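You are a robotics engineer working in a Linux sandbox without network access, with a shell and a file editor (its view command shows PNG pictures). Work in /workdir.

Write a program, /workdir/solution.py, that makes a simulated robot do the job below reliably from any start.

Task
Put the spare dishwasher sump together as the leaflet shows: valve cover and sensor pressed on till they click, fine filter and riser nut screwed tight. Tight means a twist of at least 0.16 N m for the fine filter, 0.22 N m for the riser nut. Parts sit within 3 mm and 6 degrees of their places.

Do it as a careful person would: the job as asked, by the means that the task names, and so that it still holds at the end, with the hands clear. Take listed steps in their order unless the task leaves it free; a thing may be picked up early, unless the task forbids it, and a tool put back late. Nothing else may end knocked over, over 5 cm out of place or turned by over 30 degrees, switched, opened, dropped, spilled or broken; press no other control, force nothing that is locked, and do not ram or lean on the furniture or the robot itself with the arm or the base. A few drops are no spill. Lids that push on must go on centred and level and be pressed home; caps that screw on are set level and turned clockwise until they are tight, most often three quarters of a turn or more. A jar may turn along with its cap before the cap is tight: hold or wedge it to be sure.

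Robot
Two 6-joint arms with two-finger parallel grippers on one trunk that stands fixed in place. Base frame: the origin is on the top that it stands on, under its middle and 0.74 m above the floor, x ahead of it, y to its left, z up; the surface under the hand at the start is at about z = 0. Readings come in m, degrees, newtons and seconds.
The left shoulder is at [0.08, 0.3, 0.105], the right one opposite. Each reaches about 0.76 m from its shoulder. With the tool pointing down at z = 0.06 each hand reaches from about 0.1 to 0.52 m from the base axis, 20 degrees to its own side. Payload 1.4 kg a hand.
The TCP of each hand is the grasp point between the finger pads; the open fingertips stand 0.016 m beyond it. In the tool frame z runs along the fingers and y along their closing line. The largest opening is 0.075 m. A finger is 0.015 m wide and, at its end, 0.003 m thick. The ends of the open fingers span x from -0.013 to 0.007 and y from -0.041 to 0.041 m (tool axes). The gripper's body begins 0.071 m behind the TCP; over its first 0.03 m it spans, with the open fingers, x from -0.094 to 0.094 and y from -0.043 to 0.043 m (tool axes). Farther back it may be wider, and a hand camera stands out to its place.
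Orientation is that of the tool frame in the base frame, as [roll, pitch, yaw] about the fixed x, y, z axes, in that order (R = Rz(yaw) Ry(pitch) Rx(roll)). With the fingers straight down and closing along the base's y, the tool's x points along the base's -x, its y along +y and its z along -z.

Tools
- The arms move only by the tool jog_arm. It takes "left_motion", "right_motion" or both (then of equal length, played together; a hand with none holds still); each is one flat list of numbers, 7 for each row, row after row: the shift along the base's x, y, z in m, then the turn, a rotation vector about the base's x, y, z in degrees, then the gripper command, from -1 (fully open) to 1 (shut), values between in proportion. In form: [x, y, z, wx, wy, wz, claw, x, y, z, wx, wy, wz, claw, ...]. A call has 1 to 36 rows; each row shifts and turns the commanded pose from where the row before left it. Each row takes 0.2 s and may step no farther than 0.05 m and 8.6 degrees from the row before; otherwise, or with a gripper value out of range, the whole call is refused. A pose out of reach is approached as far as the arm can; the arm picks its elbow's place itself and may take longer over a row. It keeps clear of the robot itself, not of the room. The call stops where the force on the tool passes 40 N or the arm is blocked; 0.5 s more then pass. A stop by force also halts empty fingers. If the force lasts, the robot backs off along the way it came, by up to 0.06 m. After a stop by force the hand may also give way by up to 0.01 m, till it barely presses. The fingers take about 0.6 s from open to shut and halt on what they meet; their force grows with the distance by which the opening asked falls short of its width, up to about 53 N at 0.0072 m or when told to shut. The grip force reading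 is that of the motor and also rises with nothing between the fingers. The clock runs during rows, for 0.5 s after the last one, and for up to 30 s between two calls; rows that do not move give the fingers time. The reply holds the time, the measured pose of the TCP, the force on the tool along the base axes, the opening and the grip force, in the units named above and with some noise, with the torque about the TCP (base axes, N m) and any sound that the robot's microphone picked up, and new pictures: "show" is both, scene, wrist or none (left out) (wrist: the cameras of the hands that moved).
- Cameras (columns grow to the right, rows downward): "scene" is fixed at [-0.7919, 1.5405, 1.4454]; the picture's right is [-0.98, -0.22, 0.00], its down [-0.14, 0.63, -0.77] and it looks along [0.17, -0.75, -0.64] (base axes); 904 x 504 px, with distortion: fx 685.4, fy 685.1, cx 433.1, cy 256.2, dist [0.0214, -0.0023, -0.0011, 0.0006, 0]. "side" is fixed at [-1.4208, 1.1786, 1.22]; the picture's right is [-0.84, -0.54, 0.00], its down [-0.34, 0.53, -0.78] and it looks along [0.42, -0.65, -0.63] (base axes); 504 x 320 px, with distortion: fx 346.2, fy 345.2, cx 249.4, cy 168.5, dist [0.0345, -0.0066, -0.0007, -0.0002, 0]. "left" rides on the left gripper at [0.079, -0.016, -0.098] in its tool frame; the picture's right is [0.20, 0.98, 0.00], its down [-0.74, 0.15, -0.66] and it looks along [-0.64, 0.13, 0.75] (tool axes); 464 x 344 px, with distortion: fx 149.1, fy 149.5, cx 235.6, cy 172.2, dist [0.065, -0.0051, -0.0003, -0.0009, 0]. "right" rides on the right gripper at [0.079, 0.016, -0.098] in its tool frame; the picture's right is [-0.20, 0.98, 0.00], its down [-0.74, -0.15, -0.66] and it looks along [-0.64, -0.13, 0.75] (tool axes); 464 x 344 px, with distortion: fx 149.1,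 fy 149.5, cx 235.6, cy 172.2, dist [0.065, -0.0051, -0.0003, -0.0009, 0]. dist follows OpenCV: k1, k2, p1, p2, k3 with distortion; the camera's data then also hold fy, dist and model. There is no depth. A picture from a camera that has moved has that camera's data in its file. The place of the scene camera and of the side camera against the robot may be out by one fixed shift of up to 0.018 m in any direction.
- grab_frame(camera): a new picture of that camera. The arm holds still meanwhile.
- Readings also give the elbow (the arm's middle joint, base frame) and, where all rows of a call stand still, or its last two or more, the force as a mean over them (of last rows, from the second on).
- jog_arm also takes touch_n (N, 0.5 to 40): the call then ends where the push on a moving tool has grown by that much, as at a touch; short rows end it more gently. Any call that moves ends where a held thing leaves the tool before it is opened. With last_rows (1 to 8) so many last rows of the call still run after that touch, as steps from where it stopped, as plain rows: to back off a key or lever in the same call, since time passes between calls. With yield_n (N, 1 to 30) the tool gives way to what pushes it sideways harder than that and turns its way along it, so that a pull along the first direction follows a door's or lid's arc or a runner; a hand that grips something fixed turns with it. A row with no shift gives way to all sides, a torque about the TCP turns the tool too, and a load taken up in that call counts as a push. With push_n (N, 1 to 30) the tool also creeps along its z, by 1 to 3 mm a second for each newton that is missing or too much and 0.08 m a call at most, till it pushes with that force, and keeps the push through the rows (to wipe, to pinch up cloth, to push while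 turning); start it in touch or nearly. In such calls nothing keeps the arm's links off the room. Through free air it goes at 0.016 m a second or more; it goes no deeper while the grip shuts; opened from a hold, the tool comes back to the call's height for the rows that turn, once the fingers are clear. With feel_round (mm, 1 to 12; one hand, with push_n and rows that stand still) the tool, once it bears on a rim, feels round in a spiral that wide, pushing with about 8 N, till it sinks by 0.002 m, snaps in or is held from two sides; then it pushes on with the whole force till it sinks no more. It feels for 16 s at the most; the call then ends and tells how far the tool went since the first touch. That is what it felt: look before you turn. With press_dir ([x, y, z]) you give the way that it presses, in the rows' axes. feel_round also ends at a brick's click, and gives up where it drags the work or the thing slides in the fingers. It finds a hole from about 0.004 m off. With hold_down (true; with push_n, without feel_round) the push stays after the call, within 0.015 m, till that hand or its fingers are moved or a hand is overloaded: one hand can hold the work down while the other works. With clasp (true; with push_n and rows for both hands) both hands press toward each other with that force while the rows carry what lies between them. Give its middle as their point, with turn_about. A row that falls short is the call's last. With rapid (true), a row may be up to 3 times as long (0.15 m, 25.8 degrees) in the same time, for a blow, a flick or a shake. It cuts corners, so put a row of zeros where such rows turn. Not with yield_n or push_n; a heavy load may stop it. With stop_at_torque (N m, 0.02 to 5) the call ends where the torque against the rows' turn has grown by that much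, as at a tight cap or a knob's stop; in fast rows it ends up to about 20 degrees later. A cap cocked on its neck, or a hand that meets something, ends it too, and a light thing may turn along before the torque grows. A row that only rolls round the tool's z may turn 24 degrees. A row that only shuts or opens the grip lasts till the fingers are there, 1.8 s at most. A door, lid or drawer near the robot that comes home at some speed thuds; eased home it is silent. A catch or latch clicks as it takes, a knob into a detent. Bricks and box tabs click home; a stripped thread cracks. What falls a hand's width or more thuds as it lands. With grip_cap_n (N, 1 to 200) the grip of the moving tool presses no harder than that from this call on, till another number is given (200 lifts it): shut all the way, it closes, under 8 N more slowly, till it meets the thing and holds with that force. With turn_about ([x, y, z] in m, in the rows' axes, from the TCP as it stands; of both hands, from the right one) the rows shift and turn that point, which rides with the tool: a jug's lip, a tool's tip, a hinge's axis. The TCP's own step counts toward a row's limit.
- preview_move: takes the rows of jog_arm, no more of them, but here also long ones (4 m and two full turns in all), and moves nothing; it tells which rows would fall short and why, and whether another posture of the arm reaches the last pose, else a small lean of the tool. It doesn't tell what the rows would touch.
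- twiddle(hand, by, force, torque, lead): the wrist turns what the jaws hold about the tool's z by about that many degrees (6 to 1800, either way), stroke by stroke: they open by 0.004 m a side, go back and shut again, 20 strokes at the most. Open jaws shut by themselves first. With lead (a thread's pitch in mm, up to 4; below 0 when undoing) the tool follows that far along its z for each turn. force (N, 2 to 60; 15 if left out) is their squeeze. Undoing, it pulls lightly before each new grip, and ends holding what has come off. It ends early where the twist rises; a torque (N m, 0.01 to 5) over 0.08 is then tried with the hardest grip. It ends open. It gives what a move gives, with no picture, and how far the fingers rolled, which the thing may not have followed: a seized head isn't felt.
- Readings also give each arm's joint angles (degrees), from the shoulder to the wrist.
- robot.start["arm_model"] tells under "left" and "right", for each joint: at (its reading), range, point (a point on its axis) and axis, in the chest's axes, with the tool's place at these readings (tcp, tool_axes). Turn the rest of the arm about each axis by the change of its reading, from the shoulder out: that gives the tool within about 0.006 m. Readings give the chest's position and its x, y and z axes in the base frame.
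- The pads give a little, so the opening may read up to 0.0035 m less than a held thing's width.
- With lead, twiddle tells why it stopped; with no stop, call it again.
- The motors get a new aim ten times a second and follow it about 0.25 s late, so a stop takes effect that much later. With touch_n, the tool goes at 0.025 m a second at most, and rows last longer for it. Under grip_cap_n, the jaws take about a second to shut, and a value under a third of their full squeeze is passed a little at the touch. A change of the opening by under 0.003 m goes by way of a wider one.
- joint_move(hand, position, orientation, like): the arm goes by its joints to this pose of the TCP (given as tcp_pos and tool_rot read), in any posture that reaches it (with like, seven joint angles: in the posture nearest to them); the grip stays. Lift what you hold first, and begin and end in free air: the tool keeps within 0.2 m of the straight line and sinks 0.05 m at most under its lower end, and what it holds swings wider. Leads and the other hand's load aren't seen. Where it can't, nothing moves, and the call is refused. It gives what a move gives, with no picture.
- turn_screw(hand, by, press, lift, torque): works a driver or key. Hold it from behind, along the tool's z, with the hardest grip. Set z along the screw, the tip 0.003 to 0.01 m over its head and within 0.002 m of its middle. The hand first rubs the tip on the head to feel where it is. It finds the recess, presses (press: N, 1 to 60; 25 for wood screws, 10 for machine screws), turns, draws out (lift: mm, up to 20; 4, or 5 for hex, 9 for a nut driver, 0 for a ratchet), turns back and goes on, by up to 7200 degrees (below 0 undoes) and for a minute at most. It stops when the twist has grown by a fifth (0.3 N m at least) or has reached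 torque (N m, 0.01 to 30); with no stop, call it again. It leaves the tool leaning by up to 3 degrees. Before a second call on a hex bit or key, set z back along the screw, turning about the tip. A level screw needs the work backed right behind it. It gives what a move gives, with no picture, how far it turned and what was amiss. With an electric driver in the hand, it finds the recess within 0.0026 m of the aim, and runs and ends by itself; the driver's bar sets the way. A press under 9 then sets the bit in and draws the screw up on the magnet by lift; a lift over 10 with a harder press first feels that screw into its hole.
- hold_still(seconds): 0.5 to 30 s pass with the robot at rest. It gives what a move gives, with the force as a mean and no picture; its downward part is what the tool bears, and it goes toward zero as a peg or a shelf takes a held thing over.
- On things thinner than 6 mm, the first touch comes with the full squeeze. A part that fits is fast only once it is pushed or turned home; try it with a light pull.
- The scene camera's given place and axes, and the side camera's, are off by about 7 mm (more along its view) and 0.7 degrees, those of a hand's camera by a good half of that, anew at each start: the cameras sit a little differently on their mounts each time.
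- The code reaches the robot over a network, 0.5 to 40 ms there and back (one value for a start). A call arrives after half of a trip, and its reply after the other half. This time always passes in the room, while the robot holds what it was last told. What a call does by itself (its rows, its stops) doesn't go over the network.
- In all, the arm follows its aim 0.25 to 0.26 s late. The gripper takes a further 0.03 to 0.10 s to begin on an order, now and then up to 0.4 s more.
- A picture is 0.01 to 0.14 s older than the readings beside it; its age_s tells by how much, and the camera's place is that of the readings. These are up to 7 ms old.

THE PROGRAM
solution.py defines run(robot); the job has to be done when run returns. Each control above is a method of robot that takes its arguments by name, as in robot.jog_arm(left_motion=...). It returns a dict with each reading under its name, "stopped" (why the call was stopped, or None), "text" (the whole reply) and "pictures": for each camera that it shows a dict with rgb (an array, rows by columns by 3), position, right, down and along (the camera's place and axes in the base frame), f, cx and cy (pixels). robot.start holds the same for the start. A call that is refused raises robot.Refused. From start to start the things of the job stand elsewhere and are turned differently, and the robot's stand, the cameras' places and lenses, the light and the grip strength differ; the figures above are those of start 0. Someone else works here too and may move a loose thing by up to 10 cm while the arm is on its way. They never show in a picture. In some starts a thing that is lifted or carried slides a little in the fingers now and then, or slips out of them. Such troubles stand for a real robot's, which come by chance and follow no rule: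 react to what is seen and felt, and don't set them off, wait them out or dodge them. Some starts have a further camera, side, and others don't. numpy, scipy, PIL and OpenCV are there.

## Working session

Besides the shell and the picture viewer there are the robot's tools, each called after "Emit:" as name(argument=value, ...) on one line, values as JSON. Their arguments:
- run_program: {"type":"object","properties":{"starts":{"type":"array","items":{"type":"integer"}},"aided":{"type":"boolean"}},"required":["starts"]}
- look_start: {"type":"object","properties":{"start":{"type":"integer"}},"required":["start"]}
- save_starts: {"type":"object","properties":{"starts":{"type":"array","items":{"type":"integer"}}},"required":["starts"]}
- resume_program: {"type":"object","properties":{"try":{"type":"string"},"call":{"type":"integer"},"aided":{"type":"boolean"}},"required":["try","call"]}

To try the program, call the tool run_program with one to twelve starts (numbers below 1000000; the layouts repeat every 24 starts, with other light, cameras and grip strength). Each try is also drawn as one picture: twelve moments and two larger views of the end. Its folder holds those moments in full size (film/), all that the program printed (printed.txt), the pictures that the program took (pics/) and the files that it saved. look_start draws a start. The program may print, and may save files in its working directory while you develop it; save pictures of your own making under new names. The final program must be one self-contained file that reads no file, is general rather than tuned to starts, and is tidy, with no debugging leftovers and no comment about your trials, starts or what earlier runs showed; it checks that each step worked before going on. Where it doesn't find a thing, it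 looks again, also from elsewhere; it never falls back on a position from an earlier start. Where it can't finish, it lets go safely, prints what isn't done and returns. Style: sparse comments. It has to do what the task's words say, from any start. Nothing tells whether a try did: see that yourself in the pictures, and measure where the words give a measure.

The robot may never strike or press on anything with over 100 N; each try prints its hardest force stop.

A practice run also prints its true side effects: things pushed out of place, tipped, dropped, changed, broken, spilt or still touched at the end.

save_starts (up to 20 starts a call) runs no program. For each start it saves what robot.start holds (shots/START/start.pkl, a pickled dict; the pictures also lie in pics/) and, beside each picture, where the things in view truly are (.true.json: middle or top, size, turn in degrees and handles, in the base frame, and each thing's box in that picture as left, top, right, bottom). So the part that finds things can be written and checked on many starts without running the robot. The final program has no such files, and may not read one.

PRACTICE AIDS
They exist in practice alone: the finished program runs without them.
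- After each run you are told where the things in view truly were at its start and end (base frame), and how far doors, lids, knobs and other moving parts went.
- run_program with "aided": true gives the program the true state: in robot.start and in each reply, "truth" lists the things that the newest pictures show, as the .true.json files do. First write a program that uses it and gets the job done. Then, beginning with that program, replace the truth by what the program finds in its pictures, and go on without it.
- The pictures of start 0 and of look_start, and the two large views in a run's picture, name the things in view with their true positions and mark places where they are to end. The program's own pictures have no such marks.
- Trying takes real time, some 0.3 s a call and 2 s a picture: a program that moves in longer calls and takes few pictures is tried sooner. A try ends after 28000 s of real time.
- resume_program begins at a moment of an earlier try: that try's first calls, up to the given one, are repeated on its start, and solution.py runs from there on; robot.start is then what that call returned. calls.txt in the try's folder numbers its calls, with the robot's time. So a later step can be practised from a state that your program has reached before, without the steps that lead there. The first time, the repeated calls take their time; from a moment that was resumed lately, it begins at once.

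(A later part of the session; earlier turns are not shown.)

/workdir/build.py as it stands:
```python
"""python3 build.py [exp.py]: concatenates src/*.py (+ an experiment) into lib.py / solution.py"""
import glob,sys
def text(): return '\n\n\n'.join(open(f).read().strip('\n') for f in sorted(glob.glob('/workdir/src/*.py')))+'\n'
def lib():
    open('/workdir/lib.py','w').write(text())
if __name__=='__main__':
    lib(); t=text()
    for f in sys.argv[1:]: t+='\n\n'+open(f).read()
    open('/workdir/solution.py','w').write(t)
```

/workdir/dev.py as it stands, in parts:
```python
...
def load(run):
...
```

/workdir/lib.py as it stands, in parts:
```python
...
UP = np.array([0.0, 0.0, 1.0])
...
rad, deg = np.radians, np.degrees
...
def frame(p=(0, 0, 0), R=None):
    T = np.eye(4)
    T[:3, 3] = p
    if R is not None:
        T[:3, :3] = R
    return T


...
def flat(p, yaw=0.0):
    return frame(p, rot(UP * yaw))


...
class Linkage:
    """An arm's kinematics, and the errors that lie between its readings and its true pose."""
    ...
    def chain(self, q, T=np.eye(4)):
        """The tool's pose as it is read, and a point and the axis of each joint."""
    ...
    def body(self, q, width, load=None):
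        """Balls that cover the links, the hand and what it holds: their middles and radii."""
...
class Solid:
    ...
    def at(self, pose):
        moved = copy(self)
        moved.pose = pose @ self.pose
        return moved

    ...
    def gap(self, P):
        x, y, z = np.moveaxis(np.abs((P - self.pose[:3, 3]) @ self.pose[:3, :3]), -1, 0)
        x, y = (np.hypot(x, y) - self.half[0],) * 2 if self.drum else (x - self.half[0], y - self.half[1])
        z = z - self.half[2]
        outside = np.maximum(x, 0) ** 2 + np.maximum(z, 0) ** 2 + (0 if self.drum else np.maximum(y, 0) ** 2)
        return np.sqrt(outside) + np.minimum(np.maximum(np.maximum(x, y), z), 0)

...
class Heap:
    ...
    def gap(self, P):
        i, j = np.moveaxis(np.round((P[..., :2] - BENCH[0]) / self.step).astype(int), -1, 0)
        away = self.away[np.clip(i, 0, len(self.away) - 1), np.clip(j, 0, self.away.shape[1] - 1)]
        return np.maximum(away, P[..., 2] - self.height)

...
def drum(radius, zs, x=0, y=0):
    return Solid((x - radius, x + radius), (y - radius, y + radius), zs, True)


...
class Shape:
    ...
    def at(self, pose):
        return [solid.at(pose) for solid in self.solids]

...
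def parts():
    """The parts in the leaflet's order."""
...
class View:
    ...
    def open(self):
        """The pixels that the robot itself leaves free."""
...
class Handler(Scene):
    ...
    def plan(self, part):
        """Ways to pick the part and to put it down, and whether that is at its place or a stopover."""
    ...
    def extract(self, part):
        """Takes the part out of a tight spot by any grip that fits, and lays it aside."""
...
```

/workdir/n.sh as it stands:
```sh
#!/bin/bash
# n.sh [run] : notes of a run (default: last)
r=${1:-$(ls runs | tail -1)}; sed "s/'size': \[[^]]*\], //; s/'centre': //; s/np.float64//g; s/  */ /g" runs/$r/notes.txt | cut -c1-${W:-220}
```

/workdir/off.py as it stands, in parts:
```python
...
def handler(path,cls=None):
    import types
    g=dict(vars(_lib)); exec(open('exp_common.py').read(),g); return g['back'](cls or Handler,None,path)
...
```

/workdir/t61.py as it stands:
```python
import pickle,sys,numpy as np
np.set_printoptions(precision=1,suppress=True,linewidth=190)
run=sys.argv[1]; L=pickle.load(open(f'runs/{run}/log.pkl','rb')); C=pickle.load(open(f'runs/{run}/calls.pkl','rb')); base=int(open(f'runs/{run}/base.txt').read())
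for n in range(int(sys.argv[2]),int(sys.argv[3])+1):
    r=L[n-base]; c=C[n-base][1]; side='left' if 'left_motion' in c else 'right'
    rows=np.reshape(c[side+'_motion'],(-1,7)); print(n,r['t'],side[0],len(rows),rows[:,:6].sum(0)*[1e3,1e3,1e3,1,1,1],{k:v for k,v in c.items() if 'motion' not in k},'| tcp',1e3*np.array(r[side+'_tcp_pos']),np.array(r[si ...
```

```bash
cd /workdir && python3 - <<'E'
import pickle,numpy as np
L=pickle.load(open('runs/041_start208/log.pkl','rb'))
for i in (178,179,197,214,231,247,250):
    r=L[i]; print(i,[l for l in r['text'].split('\n') if not l.startswith(('left_','right_','t:','chest','truth'))][:3]); 
    for s in ('left','right'): print('   ',s,r[s+'_tcp_pos'],r[s+'_tool_rot'],r[s+'_joint angles'],r[s+'_elbow'])
E
W=150 ./n.sh 041_start208 | sed -n 33,62p | cut -c1-150; python3 t61.py 041_start208 96 116 | cut -c1-200
```

```text
178 ["right joints allow a turn about the tool's z of: [110.0, -150.0]"]
    left [0.205, 0.3874, 0.2012] [179.5, 23.0, -151.4] [-30.9, -30.2, 0.0, 109.0, 78.2, 89.6, -2.1] [-0.037, 0.2419, 0.3328]
    right [0.1207, -0.0745, 0.0541] [178.6, 41.4, -120.3] [80.7, -35.9, 0.0, 152.1, 23.9, 102.4, 15.9] [0.038, -0.433, 0.3189]
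179 ["right hand out of reach, approached as far as the arm can: row 3 (row 3: the arm would meet the robot's body; short by 0.009 m and 0.0 degrees)", "right joints allow a turn about the tool's z of: [110.0, 0.0]"]
    left [0.205, 0.3874, 0.2012] [179.5, 23.0, -151.3] [-30.9, -30.2, 0.0, 109.0, 78.2, 89.6, -2.1] [-0.037, 0.2419, 0.3328]
    right [0.1189, -0.0749, 0.0456] [178.6, 41.2, -120.1] [81.3, -35.3, 0.0, 153.7, 22.0, 102.6, 16.3] [0.0399, -0.431, 0.3211]
197 ["right hand out of reach, approached as far as the arm can: row 1 (row 1: the arm would meet the robot's body; short by 0.006 m and 0.0 degrees)", "right joints allow a turn about the tool's z of: [110.0, 0.0]"]
    left [0.2069, 0.3844, 0.1992] [179.5, 23.3, -151.4] [-29.5, -30.6, 0.0, 109.8, 77.5, 90.1, -0.8] [-0.04, 0.244, 0.3322]
    right [0.1165, -0.0764, 0.0309] [179.1, 36.1, -120.3] [80.8, -29.4, 0.0, 152.3, 22.6, 101.3, 17.2] [0.042, -0.408, 0.3351]
214 ["right hand out of reach, approached as far as the arm can: row 2 (row 2: the arm would meet the robot's body; short by 0.007 m and 0.0 degrees)", "right joints allow a turn about the tool's z of: [110.0, 0.0]"]
    left [0.2053, 0.3866, 0.1988] [179.5, 23.1, -151.3] [-30.6, -30.5, 0.0, 109.7, 77.7, 89.7, -1.8] [-0.0378, 0.2419, 0.3321]
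    right [0.117, -0.0758, 0.0375] [178.7, 38.0, -120.2] [80.9, -31.8, 0.0, 152.7, 22.7, 101.6, 16.9] [0.0409, -0.418, 0.329]
231 ["right hand out of reach, approached as far as the arm can: row 1 (row 1: the arm would meet the robot's body; short by 0.005 m and 0.0 degrees)", "right joints allow a turn about the tool's z of: [110.0, 0.0]"]
    left [0.2069, 0.3834, 0.1987] [179.3, 23.2, -151.2] [-29.0, -30.7, 0.0, 109.9, 77.6, 90.6, -0.2] [-0.04, 0.244, 0.332]
    right [0.1163, -0.0761, 0.046] [178.7, 41.2, -120.4] [82.4, -35.7, 0.0, 153.7, 22.6, 103.5, 17.4] [0.0421, -0.4328, 0.3201]
247 ["right joints allow a turn about the tool's z of: [110.0, -150.0]"]
    left [0.2055, 0.3871, 0.1964] [179.4, 22.8, -151.4] [-30.7, -30.4, 0.0, 110.3, 77.3, 89.8, -1.9] [-0.038, 0.242, 0.3331]
    right [0.118, -0.0782, 0.053] [178.6, 32.7, -121.3] [78.9, -28.6, 0.0, 145.4, 31.7, 99.4, 17.2] [0.0399, -0.4049, 0.337]
250 ["right joints allow a turn about the tool's z of: [100.0, 0.0]"]
    left [0.2055, 0.3871, 0.1963] [179.4, 22.8, -151.4] [-30.7, -30.4, 0.0, 110.3, 77.3, 89.8, -1.9] [-0.038, 0.242, 0.3331]
    right [0.1172, -0.0736, 0.0206] [178.8, 32.4, -121.2] [79.5, -24.0, 0.0, 150.7, 22.2, 99.7, 17.6] [0.0439, -0.386, 0.3461]
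93 KEEP
93 KEEP
96 hover water sensor 0.91 [-0.1 0.8 -0.1 -0. 0.1 3.5]
101 down [-1.3 -0.4 -2. -3.9 9.1 4.4]
106 grip 0.0147 35.3 [-0.7 0. -0.3 -1.9 2.1 -0.3]
108 inhand 0.96 [-1.4 0.5 -0.5 0.6 64.9 5.2] 0.0147 (array([-2.6, -0.2, 0.2]), 92)
110 inhand 1 [-0.2 -0.3 -0.3 0.1 46.6 -1.5] 0.0147 (array([-1.4, -2. , 0.4]), 97)
112 setdown [-0.5 -0.3 0.8 5. -0.5 0.4] water sensor {[0.177, -0.042, 0.008], 'tilt': 91}
121 spot water sensor 0 [ 131. -129. 0.] 0.54 0.89 -0.01999
121 find water sensor (array([ 131.1, -129.8, 8.2]), (91.14554359762283))
121 KEEP
123 hover water sensor 0.94 [-0.4 -1.6 -0.1 -0. 0. 2.3]
129 down [ 0.7 1.6 -2.5 4.8 1. -3.3]
134 grip 0.0147 31.2 [-0.7 -0.1 0.5 0.3 -4.5 0.5]
136 inhand 1 [-0.8 0.5 0.5 8.3 -5.1 8. ] 0.0147 (array([-1. , 1.7, -0.5]), 90)
138 inhand 0.64 [-2.1 0.5 5.8 -2.9 54. -0.8] 0.0147 (array([-1.6, -1.2, 7.6]), 17)
140 setdown [-0.1 -0.3 -2.2 0.5 4.8 1.7] water sensor {[0.139, -0.021, 0.016], 'tilt': 20}
150 spot water sensor 0 [125. -30. 0.] 0.77 0.97 -0.00145
150 find water sensor (array([125.6, -29.1, 8. ]), (90.0830613983951))
150 KEEP
153 hover water sensor 0.68 [-0.5 0.4 -0.1 -0. 0. -5.5]
156 down [-0.4 -1. -2.2 0.7 -0.6 -2.3]
160 grip 0.0147 31.2 [ 0.3 -0.2 -0.1 1.2 1.7 -2.7]
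162 inhand 0.86 [ 0.3 -0.2 1.2 1.5 56.5 -5.1] 0.0147 (array([-0.7, -0.1, 0. ]), 90)
164 inhand 0.78 [-0.2 0.3 0.7 -3.3 48.4 13.2] 0.0147 (array([-0.6, -0.5, 0.1]), 90)
166 setdown [ 0. 1.8 -0.2 10.4 -5.6 5.3] water sensor {[0.119, -0.06, 0.009], 'tilt': 96}
175 spot water sensor 0 [119. -60. 0.] 0.6 0.91 0.0407
175 find water sensor (array([121.3, -58.8, 8.1]), (87.667276009093))
175 KEEP
178 hover water sensor 0.93 [-1.2 -0.5 0.1 -0. 0. 13.5]
96 202.6 r 1 [0. 0. 0. 0. 0. 0.] {'show': 'wrist'} | tcp [ 251.4 -125.9   57.9] [ 179.6   15.3 -179.5] F [-0.2  1.1 -0.1] w 28.5/28.0 0.0  
97 203.5 r 2 [ -0.8   0.5 -20.3  -0.4   0.    0. ] {} | tcp [ 249.  -126.6   37.2] [ 179.8   15.4 -179.4] F [0.2 0.  1.2] w 28.5/28.0 0.1  
98 204.2 r 1 [ 1.6  1.2  0.4 -0.2  0.1 -0. ] {} | tcp [ 249.3 -125.9   35.2] [-179.6   14.8 -179.3] F [-0.7 -2.2 -1. ] w 28.5/28.0 0.0  
99 204.9 r 1 [ 1.3  0.5  2.4  0.4 -0.5  0. ] {} | tcp [ 250.9 -124.7   38. ] [-179.7   15.1 -179.3] F [2.  0.7 0.2] w 28.5/28.0 0.1  
100 205.6 r 1 [-0.3 -0.7 -0.4  0.3 -0.2 -0. ] {} | tcp [ 250.7 -124.8   37.6] [ 180.    15.5 -179.5] F [-1.9 -1.3 -1.5] w 28.5/28.0 0.0  
101 206.7 r 2 [ -0.3  -0.7 -13.9  -0.    0.2   0.1] {'touch_n': 7} | tcp [ 251.7 -125.1   25.6] [ 179.8   15.8 -179.7] F [-1.  -0.8 -0.2] w 28.5/28.0 0.0  
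102 207.4 r 1 [-1.3 -0.4 -1.9 -0.2  0.5  0.3] {} | tcp [ 249.5 -125.6   21.9] [-179.8   15.3 -179.2] F [-0.6 -1.3  0.2] w 28.5/28.0 0.0  
103 208.1 r 1 [ 0.8  0.1  1.8  0.2  0.  -0.1] {} | tcp [ 249.6 -126.4   22.6] [-179.8   15.  -179.4] F [ 0.6  2.5 -0.1] w 28.5/28.0 0.0  
104 208.8 r 1 [ 0.8  0.9  1.1  0.2 -0.3  0.1] {} | tcp [ 250.1 -125.    24.7] [ 179.8   15.1 -179.3] F [-1.8 -1.2 -1.3] w 28.5/28.0 0.1  
105 209.5 r 1 [ 0.2 -0.5 -1.  -0.2 -0.2 -0.1] {} | tcp [ 251.2 -124.4   23.9] [ 179.7   15.5 -179.4] F [ 0.1  0.8 -0.2] w 28.5/28.0 0.1  
106 210.8 r 2 [0. 0. 0. 0. 0. 0.] {'grip_cap_n': 40} | tcp [ 251.1 -125.5   23.9] [ 179.9   15.4 -179.4] F [ 0.   1.1 -0.1] w 14.7/0.0 35.3  
107 211.7 r 2 [ 0.6  0.1 31.9  0.  -0.   0. ] {} | tcp [ 251.  -126.    53.2] [-179.8   15.3 -179.2] F [-0.4  0.1 -1. ] w 14.7/0.0 35.2  
108 212.4 r 1 [0. 0. 0. 0. 0. 0.] {'show': 'wrist'} | tcp [ 251.1 -126.2   53.3] [-179.8   15.2 -179.2] F [ 0.1  0.1 -1.2] w 14.7/0.0 35.0  
109 216.2 r 16 [-69.9  80.4  -0.1  -0.2   6.1  74.4] {} | tcp [182.6 -44.4  56.8] [ 178.    11.4 -105.5] F [ 0.3 -0.7 -0.8] w 14.7/0.0 34.7  
110 216.9 r 1 [0. 0. 0. 0. 0. 0.] {'show': 'wrist'} | tcp [182.6 -44.4  56.9] [ 178.    11.4 -105.5] F [-0.1  0.7  0.2] w 14.7/0.0 34.6  
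111 218.5 r 5 [ -2.   -3.1 -24.3   5.8  -1.4   0.4] {} | tcp [179.8 -47.4  30.2] [ 177.7   16.8 -104.9] F [0.3 2.2 0. ] w 14.7/0.0 35.0  
112 219.4 r 1 [  0.6  -0.2 -11.1   0.6  -0.3  -0.2] {'touch_n': 7} | tcp [180.  -47.9  21.4] [ 177.8   17.7 -105.1] F [0.  1.1 1.5] w 14.7/0.0 34.8  
113 220.5 r 2 [0. 0. 0. 0. 0. 0.] {} | tcp [179.7 -47.8  21.3] [ 177.9   17.6 -105.1] F [-0.2 -0.4 -0.2] w 23.7/23.7 0.1  
114 221.4 r 2 [ 0.5  0.3 31.9  0.  -0.  -0. ] {} | tcp [180.1 -48.1  51.9] [ 177.9   17.4 -105. ] F [ 0.3  0.1 -0.9] w 23.7/23.7 0.0  
115 225.7 r 18 [  30.7 -332.6  146.5    0.2   -3.5 -105.3] {} | tcp [ 212.7 -379.2  198.7] [178.9  21.5 150. ] F [-0.2  1.5 -2.6] w 23.7/23.7 0.0  
116 229.5 l 16 [ -32.  -428.2 -136.   -10.    21.4  -12.4] {} | tcp [173.6 -42.4  70.4] [-179.1   -1.5 -161.4] F [-0.4  0.3  0.7] w 23.4/23.4 0.0  
```

```bash
cd /workdir && cat > t105.py <<'E'
from off import *
rows=[]
for f in sorted(glob.glob('runs/0[234]*/log.pkl')):
    run=f.split('/')[1]
    if int(run[:3])<27: continue
    try: L=pickle.load(open(f,'rb'))
    except Exception: continue
    if 'arm_model' not in L[0]: continue
    try: arms=[Linkage(L[0],s) for s in ('left','right')]
    except Exception: continue
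    for i,r in enumerate(L):
        for a in arms:
            q=rad(np.array(r[a.side+'_joint angles'])[a.JOINTS])
            ev=[l for l in r.get('text','').split('\n') if 'would meet' in l and l.startswith(a.side)]
            rows.append((run,i,a.side,q,r[a.side+'_grip_width'],ev[0] if ev else ''))
    keep=arms
pickle.dump((rows,keep),open('meet.pkl','wb'))
for r in rows:
    if r[5]: print(r[0],r[1],r[2],deg(r[3]).round(0),r[5][60:170])
E
time python3 t105.py
```

```text
028_start52 547 left [ 36.  -1.  86.  85.  90. -39.] w 16 (row 16: the arm would meet the other arm; short by 0.019 m and 6.0 degrees)
028_start68 145 left [ 76. -43. 148.  36. 100.   9.] w 11 (row 11: the arm would meet the robot's body; short by 0.005 m and 0.0 degrees)
028_start68 147 left [ 76. -43. 149.  36. 100.   9.] w 2 (row 2: the arm would meet the robot's body; short by 0.005 m and 0.0 degrees)
028_start68 148 left [ 76. -43. 149.  36. 100.   9.] w 1 (row 1: the arm would meet the robot's body; short by 0.003 m and 0.0 degrees)
028_start68 149 left [ 76. -43. 149.  36. 100.   9.] w 1 (row 1: the arm would meet the robot's body; short by 0.004 m and 0.0 degrees)
028_start68 150 left [ 76. -43. 149.  35. 100.  10.] w 2 (row 2: the arm would meet the robot's body; short by 0.007 m and 0.0 degrees)
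028_start68 151 left [ 76. -43. 149.  35. 100.  10.] w 2 (row 2: the arm would meet the robot's body; short by 0.007 m and 0.0 degrees)
028_start68 152 left [ 76. -43. 149.  35. 100.  10.] w 1 (row 1: the arm would meet the robot's body; short by 0.003 m and 0.0 degrees)
028_start68 153 left [ 76. -42. 150.  34. 100.  10.] w 2 (row 2: the arm would meet the robot's body; short by 0.006 m and 0.0 degrees)
028_start68 154 left [ 76. -42. 150.  34. 100.   9.] w 2 (row 2: the arm would meet the robot's body; short by 0.007 m and 0.0 degrees)
028_start68 155 left [ 76. -42. 150.  34. 100.   9.] w 1 (row 1: the arm would meet the robot's body; short by 0.004 m and 0.0 degrees)
028_start68 156 left [ 76. -41. 155.  29. 100.  10.] w 4 (row 4: the arm would meet the robot's body; short by 0.009 m and 0.0 degrees)
028_start68 157 left [ 76. -42. 154.  30. 100.  10.] w 1 (row 1: the arm would meet the robot's body; short by 0.005 m and 0.0 degrees)
028_start68 159 left [ 76. -42. 154.  30. 100.  10.] w 1 (row 1: the arm would meet the robot's body; short by 0.012 m and 0.0 degrees)
028_start68 161 left [ 76. -42. 154.  30. 100.  10.] w 1 (row 1: the arm would meet the robot's body; short by 0.011 m and 0.0 degrees)
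028_start68 164 left [ 76. -42. 154.  30. 100.  10.] w 1 (row 1: the arm would meet the robot's body; short by 0.012 m and 0.0 degrees)
028_start68 168 left [ 76. -42. 154.  30. 100.  10.] w 1 (row 1: the arm would meet the robot's body; short by 0.011 m and 0.0 degrees)
028_start68 170 left [ 76. -42. 154.  30. 100.  10.] w 1 (row 1: the arm would meet the robot's body; short by 0.01 m and 0.0 degrees)
028_start68 172 left [ 76. -42. 154.  30. 100.  10.] w 1 (row 1: the arm would meet the robot's body; short by 0.011 m and 0.0 degrees)
028_start68 174 left [ 76. -42. 154.  30. 100.  10.] w 1 (row 1: the arm would meet the robot's body; short by 0.012 m and 0.0 degrees)
028_start68 176 left [ 76. -42. 154.  30. 100.  10.] w 1 (row 1: the arm would meet the robot's body; short by 0.011 m and 0.0 degrees)
028_start68 178 left [ 76. -42. 154.  30. 100.  10.] w 1 (row 1: the arm would meet the robot's body; short by 0.012 m and 0.0 degrees)
028_start68 180 left [ 76. -42. 154.  30. 100.  10.] w 1 (row 1: the arm would meet the robot's body; short by 0.012 m and 0.0 degrees)
028_start68 182 left [ 76. -42. 154.  30. 100.  10.] w 1 (row 1: the arm would meet the robot's body; short by 0.012 m and 0.0 degrees)
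028_start68 184 left [ 76. -42. 154.  30. 100.  10.] w 1 (row 1: the arm would meet the robot's body; short by 0.012 m and 0.0 degrees)
028_start68 186 left [ 76. -42. 154.  30. 100.  10.] w 1 (row 1: the arm would meet the robot's body; short by 0.012 m and 0.0 degrees)
028_start68 188 left [ 76. -42. 154.  30. 100.  10.] w 1 (row 1: the arm would meet the robot's body; short by 0.012 m and 0.0 degrees)
028_start68 190 left [ 76. -42. 154.  30. 100.  10.] w 1 (row 1: the arm would meet the robot's body; short by 0.012 m and 0.0 degrees)
028_start68 192 left [ 76. -42. 154.  30. 100.  10.] w 1 (row 1: the arm would meet the robot's body; short by 0.011 m and 0.0 degrees)
028_start68 194 left [ 76. -42. 154.  30. 100.  10.] w 1 (row 1: the arm would meet the robot's body; short by 0.012 m and 0.0 degrees)
028_start68 196 left [ 76. -42. 154.  30. 100.  10.] w 1 (row 1: the arm would meet the robot's body; short by 0.012 m and 0.0 degrees)
028_start68 198 left [ 76. -42. 154.  30. 100.  10.] w 1 (row 1: the arm would meet the robot's body; short by 0.012 m and 0.0 degrees)
028_start68 199 right [ 71.  23.  75.  70.  83. -31.] ow 20 (row 20: the arm would meet the other arm; short by 0.016 m and 3.0 degrees)
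028_start68 201 right [ 71.  23.  76.  68.  84. -31.] ow 4 (row 4: the arm would meet the other arm; short by 0.012 m and 1.0 degrees)
028_start68 202 right [ 71.  23.  76.  68.  84. -31.] ow 2 (row 2: the arm would meet the other arm; short by 0.008 m and 1.0 degrees)
028_start68 203 left [ 76. -42. 154.  31. 100.  10.] w 1 (row 1: the arm would meet the robot's body; short by 0.012 m and 0.0 degrees)
028_start68 204 left [ 76. -42. 154.  31. 100.  11.] w 1 (row 1: the arm would meet the other arm; short by 0.02 m and 7.0 degrees)
028_start68 205 right [ 71.  23.  76.  68.  84. -31.] ow 1 (row 1: the arm would meet the other arm; short by 0.011 m and 0.0 degrees)
028_start68 208 left [ 76. -41. 156.  34.  98.  15.] w 1 (row 1: the arm would meet the robot's body; short by 0.01 m and 0.0 degrees)
028_start68 209 right [ 70.  27.  69.  76.  79. -26.] ow 3 (row 3: the arm would meet the other arm; short by 0.006 m and 0.0 degrees)
028_start68 211 left [ 76. -42. 154.  31.  99.  11.] w 1 (row 1: the arm would meet the robot's body; short by 0.012 m and 0.0 degrees)
028_start68 212 left [ 76. -42. 154.  31.  99.  11.] w 1 (row 1: the arm would meet the other arm; short by 0.02 m and 7.0 degrees)
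028_start68 213 right [ 70.  27.  69.  76.  79. -26.] ow 1 (row 1: the arm would meet the other arm; short by 0.011 m and 0.0 degrees)
028_start68 215 left [ 76. -42. 154.  31.  99.  11.] w 1 (row 1: the arm would meet the robot's body; short by 0.011 m and 0.0 degrees)
028_start68 216 left [ 76. -42. 154.  31.  99.  11.] w 1 (row 1: the arm would meet the other arm; short by 0.021 m and 7.0 degrees)
028_start68 217 right [ 70.  27.  69.  76.  79. -26.] ow 1 (row 1: the arm would meet the other arm; short by 0.012 m and 0.0 degrees)
028_start68 219 left [ 76. -42. 154.  31. 100.  11.] w 1 (row 1: the arm would meet the robot's body; short by 0.012 m and 0.0 degrees)
028_start68 220 left [ 76. -42. 154.  31. 100.  11.] w 1 (row 1: the arm would meet the other arm; short by 0.021 m and 8.0 degrees)
028_start68 224 left [ 76. -42. 154.  31. 100.  11.] w 1 (row 1: the arm would meet the robot's body; short by 0.012 m and 0.0 degrees)
028_start68 226 left [ 76. -42. 154.  31. 100.  11.] w 1 (row 1: the arm would meet the robot's body; short by 0.011 m and 0.0 degrees)
028_start68 228 left [ 76. -42. 153.  31. 100.  11.] w 1 (row 1: the arm would meet the robot's body; short by 0.009 m and 0.0 degrees)
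028_start68 230 left [ 76. -42. 153.  31. 100.  11.] w 1 (row 1: the arm would meet the robot's body; short by 0.012 m and 0.0 degrees)
028_start68 232 left [ 76. -42. 153.  31. 100.  11.] w 1 (row 1: the arm would meet the robot's body; short by 0.012 m and 0.0 degrees)
028_start68 237 left [ 75. -40. 155.  28. 100.  10.] w 1 (row 1: the arm would meet the robot's body; short by 0.003 m and 1.0 degrees)
028_start68 241 left [ 75. -40. 155.  28. 100.  10.] w 1 (row 1: the arm would meet the robot's body; short by 0.008 m and 0.0 degrees)
028_start68 242 left [ 75. -40. 155.  28. 100.  10.] w 1 (row 1: the arm would meet the robot's body; short by 0.008 m and 0.0 degrees)
028_start68 243 left [ 75. -40. 155.  28. 100.  10.] w 1 (row 1: the arm would meet the robot's body; short by 0.009 m and 0.0 degrees)
028_start68 244 left [ 75. -40. 155.  28. 100.  10.] w 1 (row 1: the arm would meet the robot's body; short by 0.008 m and 0.0 degrees)
028_start68 245 left [ 75. -40. 155.  28. 100.  10.] w 1 (row 1: the arm would meet the robot's body; short by 0.008 m and 0.0 degrees)
028_start68 263 left [ 75. -40. 155.  29.  99.  10.] w 1 (row 1: the arm would meet the robot's body; short by 0.007 m and 0.0 degrees)
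028_start68 264 left [ 75. -40. 155.  29.  99.  10.] w 1 (row 1: the arm would meet the robot's body; short by 0.007 m and 0.0 degrees)
028_start68 265 left [ 75. -40. 155.  29.  99.  10.] w 1 (row 1: the arm would meet the robot's body; short by 0.008 m and 0.0 degrees)
028_start68 266 left [ 75. -40. 155.  29.  99.  10.] w 1 (row 1: the arm would meet the robot's body; short by 0.008 m and 0.0 degrees)
028_start68 267 left [ 75. -40. 155.  29.  99.  10.] w 1 (row 1: the arm would meet the robot's body; short by 0.007 m and 0.0 degrees)
028_start68 268 left [ 75. -41. 154.  30.  99.  10.] w 1 (row 1: the arm would meet the robot's body; short by 0.004 m and 0.0 degrees)
028_start68 270 left [ 75. -41. 154.  30.  99.  10.] w 1 (row 1: the arm would meet the robot's body; short by 0.011 m and 0.0 degrees)
028_start68 272 left [ 75. -41. 154.  30.  99.  10.] w 1 (row 1: the arm would meet the robot's body; short by 0.012 m and 0.0 degrees)
028_start68 275 left [ 75. -41. 154.  30.  99.  10.] w 1 (row 1: the arm would meet the robot's body; short by 0.011 m and 0.0 degrees)
028_start68 279 left [ 75. -41. 154.  30.  99.  10.] w 1 (row 1: the arm would meet the robot's body; short by 0.012 m and 0.0 degrees)
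028_start68 281 left [ 75. -41. 154.  30.  99.  10.] w 1 (row 1: the arm would meet the robot's body; short by 0.012 m and 0.0 degrees)
028_start68 283 left [ 75. -41. 154.  30.  99.  10.] w 1 (row 1: the arm would meet the robot's body; short by 0.012 m and 0.0 degrees)
028_start68 285 left [ 75. -41. 154.  30.  99.  10.] w 1 (row 1: the arm would meet the robot's body; short by 0.012 m and 0.0 degrees)
028_start68 287 left [ 75. -41. 154.  30.  99.  10.] w 1 (row 1: the arm would meet the robot's body; short by 0.012 m and 0.0 degrees)
028_start68 289 left [ 75. -41. 154.  30.  99.  10.] w 1 (row 1: the arm would meet the robot's body; short by 0.012 m and 0.0 degrees)
028_start68 291 left [ 75. -41. 154.  30.  99.  10.] w 1 (row 1: the arm would meet the robot's body; short by 0.012 m and 0.0 degrees)
028_start68 293 left [ 75. -41. 154.  30.  99.  10.] w 1 (row 1: the arm would meet the robot's body; short by 0.012 m and 0.0 degrees)
028_start68 295 left [ 75. -41. 154.  30.  99.  10.] w 1 (row 1: the arm would meet the robot's body; short by 0.012 m and 0.0 degrees)
028_start68 297 left [ 75. -41. 154.  30.  99.  10.] w 1 (row 1: the arm would meet the robot's body; short by 0.011 m and 0.0 degrees)
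028_start68 299 left [ 75. -41. 154.  30.  99.  10.] w 1 (row 1: the arm would meet the robot's body; short by 0.012 m and 0.0 degrees)
028_start68 301 left [ 75. -41. 154.  30.  99.  10.] w 1 (row 1: the arm would meet the robot's body; short by 0.012 m and 0.0 degrees)
028_start68 303 left [ 75. -41. 154.  30.  99.  10.] w 1 (row 1: the arm would meet the robot's body; short by 0.011 m and 0.0 degrees)
028_start68 305 left [ 75. -41. 154.  30.  99.  10.] w 1 (row 1: the arm would meet the robot's body; short by 0.011 m and 0.0 degrees)
028_start68 307 left [ 75. -41. 154.  30.  99.  10.] w 1 (row 1: the arm would meet the robot's body; short by 0.012 m and 0.0 degrees)
028_start68 309 left [ 75. -41. 154.  30.  99.  10.] w 1 (row 1: the arm would meet the robot's body; short by 0.011 m and 0.0 degrees)
028_start68 310 right [ 70.  24.  73.  71.  83. -30.] ow 20 (row 20: the arm would meet the other arm; short by 0.019 m and 3.0 degrees)
028_start68 312 right [ 70.  24.  73.  71.  83. -30.] ow 2 (row 2: the arm would meet the other arm; short by 0.006 m and 1.0 degrees)
028_start68 313 right [ 70.  24.  73.  71.  83. -30.] ow 1 (row 1: the arm would meet the other arm; short by 0.004 m and 0.0 degrees)
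028_start68 314 right [ 70.  24.  73.  71.  83. -30.] ow 1 (row 1: the arm would meet the other arm; short by 0.003 m and 0.0 degrees)
028_start68 315 right [ 70.  24.  73.  71.  83. -30.] ow 1 (row 1: the arm would meet the other arm; short by 0.003 m and 0.0 degrees)
028_start68 316 right [ 70.  24.  73.  71.  83. -30.] ow 1 (row 1: the arm would meet the other arm; short by 0.003 m and 0.0 degrees)
028_start68 317 right [ 70.  24.  73.  71.  83. -30.] ow 1 (row 1: the arm would meet the other arm; short by 0.004 m and 0.0 degrees)
028_start68 318 right [ 70.  24.  73.  71.  83. -30.] ow 1 (row 1: the arm would meet the other arm; short by 0.003 m and 0.0 degrees)
028_start68 319 right [ 70.  24.  73.  71.  83. -30.] ow 1 (row 1: the arm would meet the other arm; short by 0.003 m and 0.0 degrees)
028_start68 320 right [ 70.  24.  73.  71.  83. -30.] ow 1 (row 1: the arm would meet the other arm; short by 0.004 m and 0.0 degrees)
028_start68 321 right [ 70.  24.  73.  71.  83. -30.] ow 2 (row 2: the arm would meet the other arm; short by 0.008 m and 1.0 degrees)
028_start68 322 left [ 75. -41. 154.  30.  99.  10.] w 1 (row 1: the arm would meet the robot's body; short by 0.012 m and 0.0 degrees)
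028_start68 323 left [ 75. -41. 154.  30.  99.  10.] w 1 (row 1: the arm would meet the other arm; short by 0.021 m and 8.0 degrees)
028_start68 324 right [ 70.  24.  73.  71.  83. -30.] ow 1 (row 1: the arm would meet the other arm; short by 0.012 m and 0.0 degrees)
028_start74 207 left [82. 38. 73. 63. 90. 86.] w 1 (row 1: the arm would meet the robot's body; short by 0.006 m and 0.0 degrees)
028_start74 208 left [82. 38. 73. 63. 90. 86.] w 1 (row 1: the arm would meet the robot's body; short by 0.008 m and 0.0 degrees)
028_start74 209 left [82. 38. 73. 63. 90. 86.] w 1 (row 1: the arm would meet the robot's body; short by 0.006 m and 0.0 degrees)
028_start74 210 left [82. 38. 73. 63. 90. 86.] w 1 (row 1: the arm would meet the robot's body; short by 0.006 m and 0.0 degrees)
028_start74 211 left [82. 38. 73. 63. 90. 86.] w 1 (row 1: the arm would meet the robot's body; short by 0.007 m and 0.0 degrees)
028_start74 226 left [82. 37. 71. 65. 90. 86.] w 2 (row 2: the arm would meet the robot's body; short by 0.007 m and 0.0 degrees)
028_start74 228 left [82. 37. 73. 62. 90. 86.] w 1 (row 1: the arm would meet the robot's body; short by 0.006 m and 0.0 degrees)
028_start74 229 left [82. 37. 73. 62. 90. 86.] w 1 (row 1: the arm would meet the robot's body; short by 0.006 m and 0.0 degrees)
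028_start74 230 left [82. 37. 73. 62. 90. 86.] w 1 (row 1: the arm would meet the robot's body; short by 0.008 m and 0.0 degrees)
028_start74 231 left [82. 37. 74. 62. 90. 86.] w 1 (row 1: the arm would meet the robot's body; short by 0.007 m and 0.0 degrees)
028_start74 232 left [82. 37. 74. 62. 90. 86.] w 1 (row 1: the arm would meet the robot's body; short by 0.011 m and 0.0 degrees)
028_start74 280 left [82. 37. 69. 68. 90. 91.] w 8 (row 8: the arm would meet the robot's body; short by 0.005 m and 0.0 degrees)
028_start74 282 left [82. 37. 69. 68. 90. 91.] w 1 (row 1: the arm would meet the robot's body; short by 0.012 m and 0.0 degrees)
028_start74 287 left [82. 37. 75. 61. 90. 90.] w 2 (row 2: the arm would meet the robot's body; short by 0.007 m and 0.0 degrees)
028_start74 288 left [82. 37. 75. 61. 90. 90.] w 1 (row 1: the arm would meet the robot's body; short by 0.01 m and 0.0 degrees)
028_start74 289 left [82. 37. 75. 61. 90. 90.] w 1 (row 1: the arm would meet the robot's body; short by 0.01 m and 0.0 degrees)
028_start74 290 left [82. 37. 75. 61. 90. 90.] w 1 (row 1: the arm would meet the robot's body; short by 0.01 m and 0.0 degrees)
028_start74 291 left [82. 37. 75. 61. 90. 90.] w 1 (row 1: the arm would meet the robot's body; short by 0.009 m and 0.0 degrees)
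034_start149 116 right [ 68. -22. 141.  62.  88.  36.] ow 1 (row 1: the arm would meet the robot's body; short by 0.008 m and 0.0 degrees)
034_start149 127 right [ 97. -30. 137.  72.  89. -66.] ow 27 (row 27: the arm would meet the robot's body; short by 0.004 m and 0.0 degrees)
034_start149 138 right [ 61. -30. 138.  72.  89.  67.] ow 35 (row 35: the arm would meet the robot's body; short by 0.012 m and 0.0 degrees)
041_start208 179 right [ 81. -35. 154.  22. 103.  16.] ow 3 (row 3: the arm would meet the robot's body; short by 0.009 m and 0.0 degrees)
041_start208 197 right [ 81. -29. 152.  23. 101.  17.] ow 1 (row 1: the arm would meet the robot's body; short by 0.006 m and 0.0 degrees)
041_start208 214 right [ 81. -32. 153.  23. 102.  17.] ow 2 (row 2: the arm would meet the robot's body; short by 0.007 m and 0.0 degrees)
041_start208 231 right [ 82. -36. 154.  23. 104.  17.] ow 1 (row 1: the arm would meet the robot's body; short by 0.005 m and 0.0 degrees)
real	0m5.780s
user	0m3.824s
sys	0m1.974s
```

```bash
cd /workdir && cat > t106.py <<'E'
from off import *
rows,arms=pickle.load(open('meet.pkl','rb')); np.set_printoptions(precision=0,suppress=True,linewidth=170)
A={a.side:a for a in arms}; out=[]
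for run,i,side,q,w,ev in rows:
    if q[2]<rad(132) and 'body' not in ev: continue
    if run=='028_start68' and i>160 and side=='left': continue
    a=A[side]; m,r=a.body(q,w); hand=m[10:25]; rr=r[10:25]
    base=drum(68,(0,150)).at(frame(a.foot)).gap(hand)-rr
    own=norm(hand[:,None]-m[None,:5],axis=-1).min(-1)-rr-0.04
    trunk=drum(45,(0,900)).gap(m[2:25])-r[2:25]
    T,P,X=a.chain(q)
    out.append(('body' in ev,run,i,side,deg(q),1000*base.min(),base.argmin(),1000*own.min(),own.argmin(),1000*trunk.min(),trunk.argmin(),1000*(P[4]-a.foot),1000*np.hypot(*(P[4]-a.foot)[:2])))
seen=set()
for o in out:
    k=(o[0],o[1],o[3],tuple((o[4]/6).round()))
    if k in seen: continue
    if o[0] or o[5]<8: seen.add(k); print('EV' if o[0] else '  ',*o[1:5],'base %.0f #%d own %.0f #%d trunk %.0f #%d'%o[5:11],o[11],round(o[12]))
E
python3 t106.py | head -60
```

```text
EV 028_start68 145 left [ 76. -43. 148.  36. 100.   9.] base -10 #13 own -1 #13 trunk 57 #9 [  43. -164.  258.] 170
   028_start68 146 left [ 76. -43. 148.  36. 100.   9.] base -10 #13 own -1 #13 trunk 57 #9 [  42. -164.  257.] 170
EV 028_start68 156 left [ 76. -41. 155.  29. 100.  10.] base -10 #13 own 7 #13 trunk 57 #9 [  42. -165.  226.] 170
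   028_start68 158 left [ 76. -42. 154.  30. 100.  10.] base -10 #13 own 4 #13 trunk 57 #9 [  42. -165.  230.] 171
EV 028_start74 207 left [82. 38. 73. 63. 90. 86.] base 319 #9 own 191 #12 trunk 11 #5 [  68. -474.  215.] 479
EV 028_start74 226 left [82. 37. 71. 65. 90. 86.] base 320 #9 own 189 #12 trunk 10 #5 [  68. -474.  228.] 479
EV 028_start74 280 left [82. 37. 69. 68. 90. 91.] base 318 #6 own 186 #12 trunk 8 #5 [  65. -473.  241.] 477
EV 028_start74 287 left [82. 37. 75. 61. 90. 90.] base 317 #6 own 192 #12 trunk 10 #5 [  68. -471.  213.] 476
EV 034_start149 116 right [ 68. -22. 141.  62.  88.  36.] base 15 #13 own 31 #7 trunk 80 #8 [ 78. 188. 210.] 203
EV 034_start149 127 right [ 97. -30. 137.  72.  89. -66.] base 2 #9 own 26 #9 trunk 14 #8 [-22. 179. 243.] 181
EV 034_start149 138 right [ 61. -30. 138.  72.  89.  67.] base 2 #7 own 26 #7 trunk 73 #21 [ 87. 158. 240.] 181
   034_start149 151 right [ 70. -22. 141.  61.  89.  32.] base 6 #13 own 32 #13 trunk 71 #8 [ 71. 192. 208.] 205
   034_start149 152 right [ 70. -20. 143.  57.  89.  32.] base 6 #13 own 28 #13 trunk 70 #8 [ 70. 193. 195.] 205
   034_start149 154 right [ 70. -22. 138.  65.  89.  31.] base 8 #13 own 36 #13 trunk 72 #8 [ 72. 192. 224.] 205
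EV 041_start208 179 right [ 81. -35. 154.  22. 103.  16.] base 21 #13 own 37 #13 trunk 36 #11 [ 29. 187. 225.] 189
EV 041_start208 197 right [ 81. -29. 152.  23. 101.  17.] base 23 #13 own 40 #13 trunk 34 #8 [ 33. 201. 214.] 203
   041_start212 105 left [ 31. -36. 158.  45.  55. 108.] base 5 #3 own 21 #3 trunk 95 #21 [136. -81. 174.] 158
   041_start212 107 left [ 38. -37. 159.  43.  62. 115.] base 7 #3 own 22 #3 trunk 80 #21 [124. -99. 177.] 159
   041_start212 108 left [ 39. -35. 161.  39.  63. 115.] base 7 #3 own 28 #3 trunk 80 #21 [124. -99. 165.] 159
   041_start212 110 left [ 38. -38. 155.  48.  63. 115.] base 6 #3 own 17 #3 trunk 80 #21 [125. -99. 195.] 159
```

```bash
cd /workdir && cat > t106.py <<'E'
from off import *
rows,arms=pickle.load(open('meet.pkl','rb')); np.set_printoptions(precision=0,suppress=True,linewidth=190)
for a in arms:
    R=[r for r in rows if r[2]==a.side and not (r[0]=='028_start68' and r[1]>160)]
    q=np.array([r[3] for r in R]); ev=np.array(['body' in r[5] for r in R])
    m,r=a.body(q,0.03); g=1000*(np.hypot(m[:,:25,0],m[:,:25,1])-r[:25])
    print(a.side,len(R)); 
    print('free min',g[~ev].min(0))
    print('   z    ',1000*m[~ev][g[~ev].argmin(0),np.arange(25),2])
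    for k in np.nonzero(ev)[0]:
        if R[k][0].startswith('041') or R[k][1] in (207,116,127): print('ev      ',g[k],R[k][:2]); print('   z    ',1000*m[k,:25,2])
E
python3 t106.py
```

```text
left 30484
free min [238. 195. 152. 114.  83.  83.  56.  52.  51.  64.  44.  45.  66.  74.  44.  83.  66.  41.  81.  61.  72.  74.  76.  30.  64.]
   z     [105. 149. 193. 236. 280. 280. 322. 307. 288. 312. 157. 185. 167. 167. 169. 167.  86. 153. 150. 116. 197. 222. 261. 194. 181.]
ev       [239. 202. 166. 132. 101. 101.  64.  56.  82. 128. 186. 222. 192. 165. 202. 169. 138. 187. 150. 116. 149. 146. 142. 138. 137.] ('028_start74', 207)
   z     [105. 157. 210. 262. 314. 314. 307. 299. 292. 284. 217. 129. 125. 120. 129. 125. 120. 129. 125. 120. 159. 194. 234. 149. 161.]
right 30484
free min [238. 198. 159. 125.  93.  93.  59.  56.  59.  69.  54.  79.  70.  57.  84.  95.  56.  66.  82.  48.  80.  80.  67.  34.  74.]
   z     [105. 149. 193. 256. 306. 306. 304. 302. 253. 225. 212. 207. 212. 202. 282. 196. 196. 100. 142. 142. 231. 217. 170. 154. 143.]
ev       [242. 262. 283. 304. 326. 326. 273. 223. 179. 144. 125. 215. 177. 139. 209. 169. 129. 207. 167. 128. 154. 154. 155. 172. 178.] ('034_start149', 116)
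   z     [105. 166. 227. 288. 350. 350. 333. 317. 301. 284. 210. 123. 123. 124. 123. 124. 125. 124. 125. 126. 159. 194. 234. 151. 163.]
ev       [238. 271. 303. 336. 368. 368. 305. 243. 180. 118.  59.  91. 128. 166. 111. 143. 179. 136. 164. 196. 127. 127. 128. 235. 196.] ('034_start149', 127)
   z     [105. 162. 220. 277. 334. 334. 330. 326. 321. 317. 243. 157. 157. 158. 156. 156. 157. 155. 156. 156. 191. 226. 266. 177. 192.]
ev       [239. 275. 311. 348. 385. 385. 326. 268. 211. 157.  86. 161. 121.  81. 162. 123.  84. 168. 130.  93. 113. 123. 137. 157. 160.] ('041_start208', 179)
   z     [105. 159. 213. 266. 320. 320. 304. 289. 273. 257. 238. 158. 159. 159. 134. 135. 136. 110. 111. 112. 161. 187. 218.  68. 114.]
ev       [239. 270. 300. 331. 362. 362. 305. 249. 194. 143.  79. 159. 119.  79. 159. 120.  80. 165. 126.  89. 108. 116. 127. 155. 155.] ('041_start208', 197)
   z     [105. 162. 220. 277. 335. 335. 314. 294. 273. 252. 225. 142. 143. 143. 121. 122. 122. 100. 100. 101. 150. 178. 210.  65. 108.]
ev       [239. 272. 305. 338. 372. 372. 314. 257. 201. 148.  81. 160. 120.  80. 160. 121.  82. 166. 128.  91. 110. 119. 131. 156. 157.] ('041_start208', 214)
   z     [105. 161. 217. 273. 329. 329. 311. 292. 274. 255. 231. 149. 150. 150. 127. 127. 128. 105. 105. 106. 155. 183. 214.  67. 111.]
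ev       [239. 276. 312. 350. 387. 387. 328. 269. 212. 157.  83. 159. 119.  79. 160. 121.  82. 166. 128.  92. 112. 122. 136. 157. 159.] ('041_start208', 231)
   z     [105. 158. 212. 266. 319. 319. 304. 288. 273. 257. 238. 158. 159. 160. 135. 135. 136. 111. 112. 112. 162. 188. 218.  69. 114.]
```

```bash
cd /workdir && cat > t107.py <<'E'
from off import *
S=handler('runs/041_start211/state_48.pkl',Job) if os.path.exists('runs/041_start211/state_48.pkl') else None
for p in S.parts: p.pose=None
def pick(part,way,slide=None): raise KeyError(way)
S.pick=pick
k=int(sys.argv[1]); part=S.parts[k]; arm=S.arms[0]
print(part.name,'rows r (mm), columns bearing from -150 to 90')
for r in (70,80,90,100,110,125):
    s=''
    for b in range(-150,91,30):
        P=arm.foot+r/1000*np.array([np.cos(rad(b)),np.sin(rad(b)),0])
        part.pose=flat(P,0.3)
        if gap(S.furniture,P+UP*0.004)<part.shape.radius: s+='  #'; continue
        if S.plan(part): s+='  P'; continue
        try: S.extract(part)
        except KeyError as e: s+='  '+e.args[0].arm.side[0]
        except Trouble: s+='  .'
    print(r,s)
E
ls runs/041_start211/ | grep state | head -3; timeout 280 python3 t107.py 3 > o0.txt & sleep 4; timeout 280 python3 t107.py 7 > o1.txt; wait; cat o0.txt o1.txt
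```

```text
state_115.pkl
state_121.pkl
state_136.pkl
valve cover rows r (mm), columns bearing from -150 to 90
70   .  #  #  #  .  .  .  #  #
80   .  #  #  #  .  .  .  #  #
90   .  #  #  #  .  P  P  #  #
100   P  #  #  #  .  P  P  #  #
110   P  .  #  P  .  P  P  .  #
125   P  P  P  P  P  P  P  P  P
coarse strainer rows r (mm), columns bearing from -150 to 90
70   #  #  #  #  #  .  #  #  #
80   .  #  #  #  .  .  .  #  #
90   l  #  #  #  l  l  P  #  #
100   l  #  #  #  l  P  P  #  #
110   l  #  #  #  P  P  P  #  #
125   P  #  #  #  P  P  P  #  #
```

```bash
cd /workdir && rm -f meet.pkl && df -h /workdir | tail -1 && du -sh runs
```

```text
/dev/vda        252G   12G   70G  15% /
9.7G	runs
```

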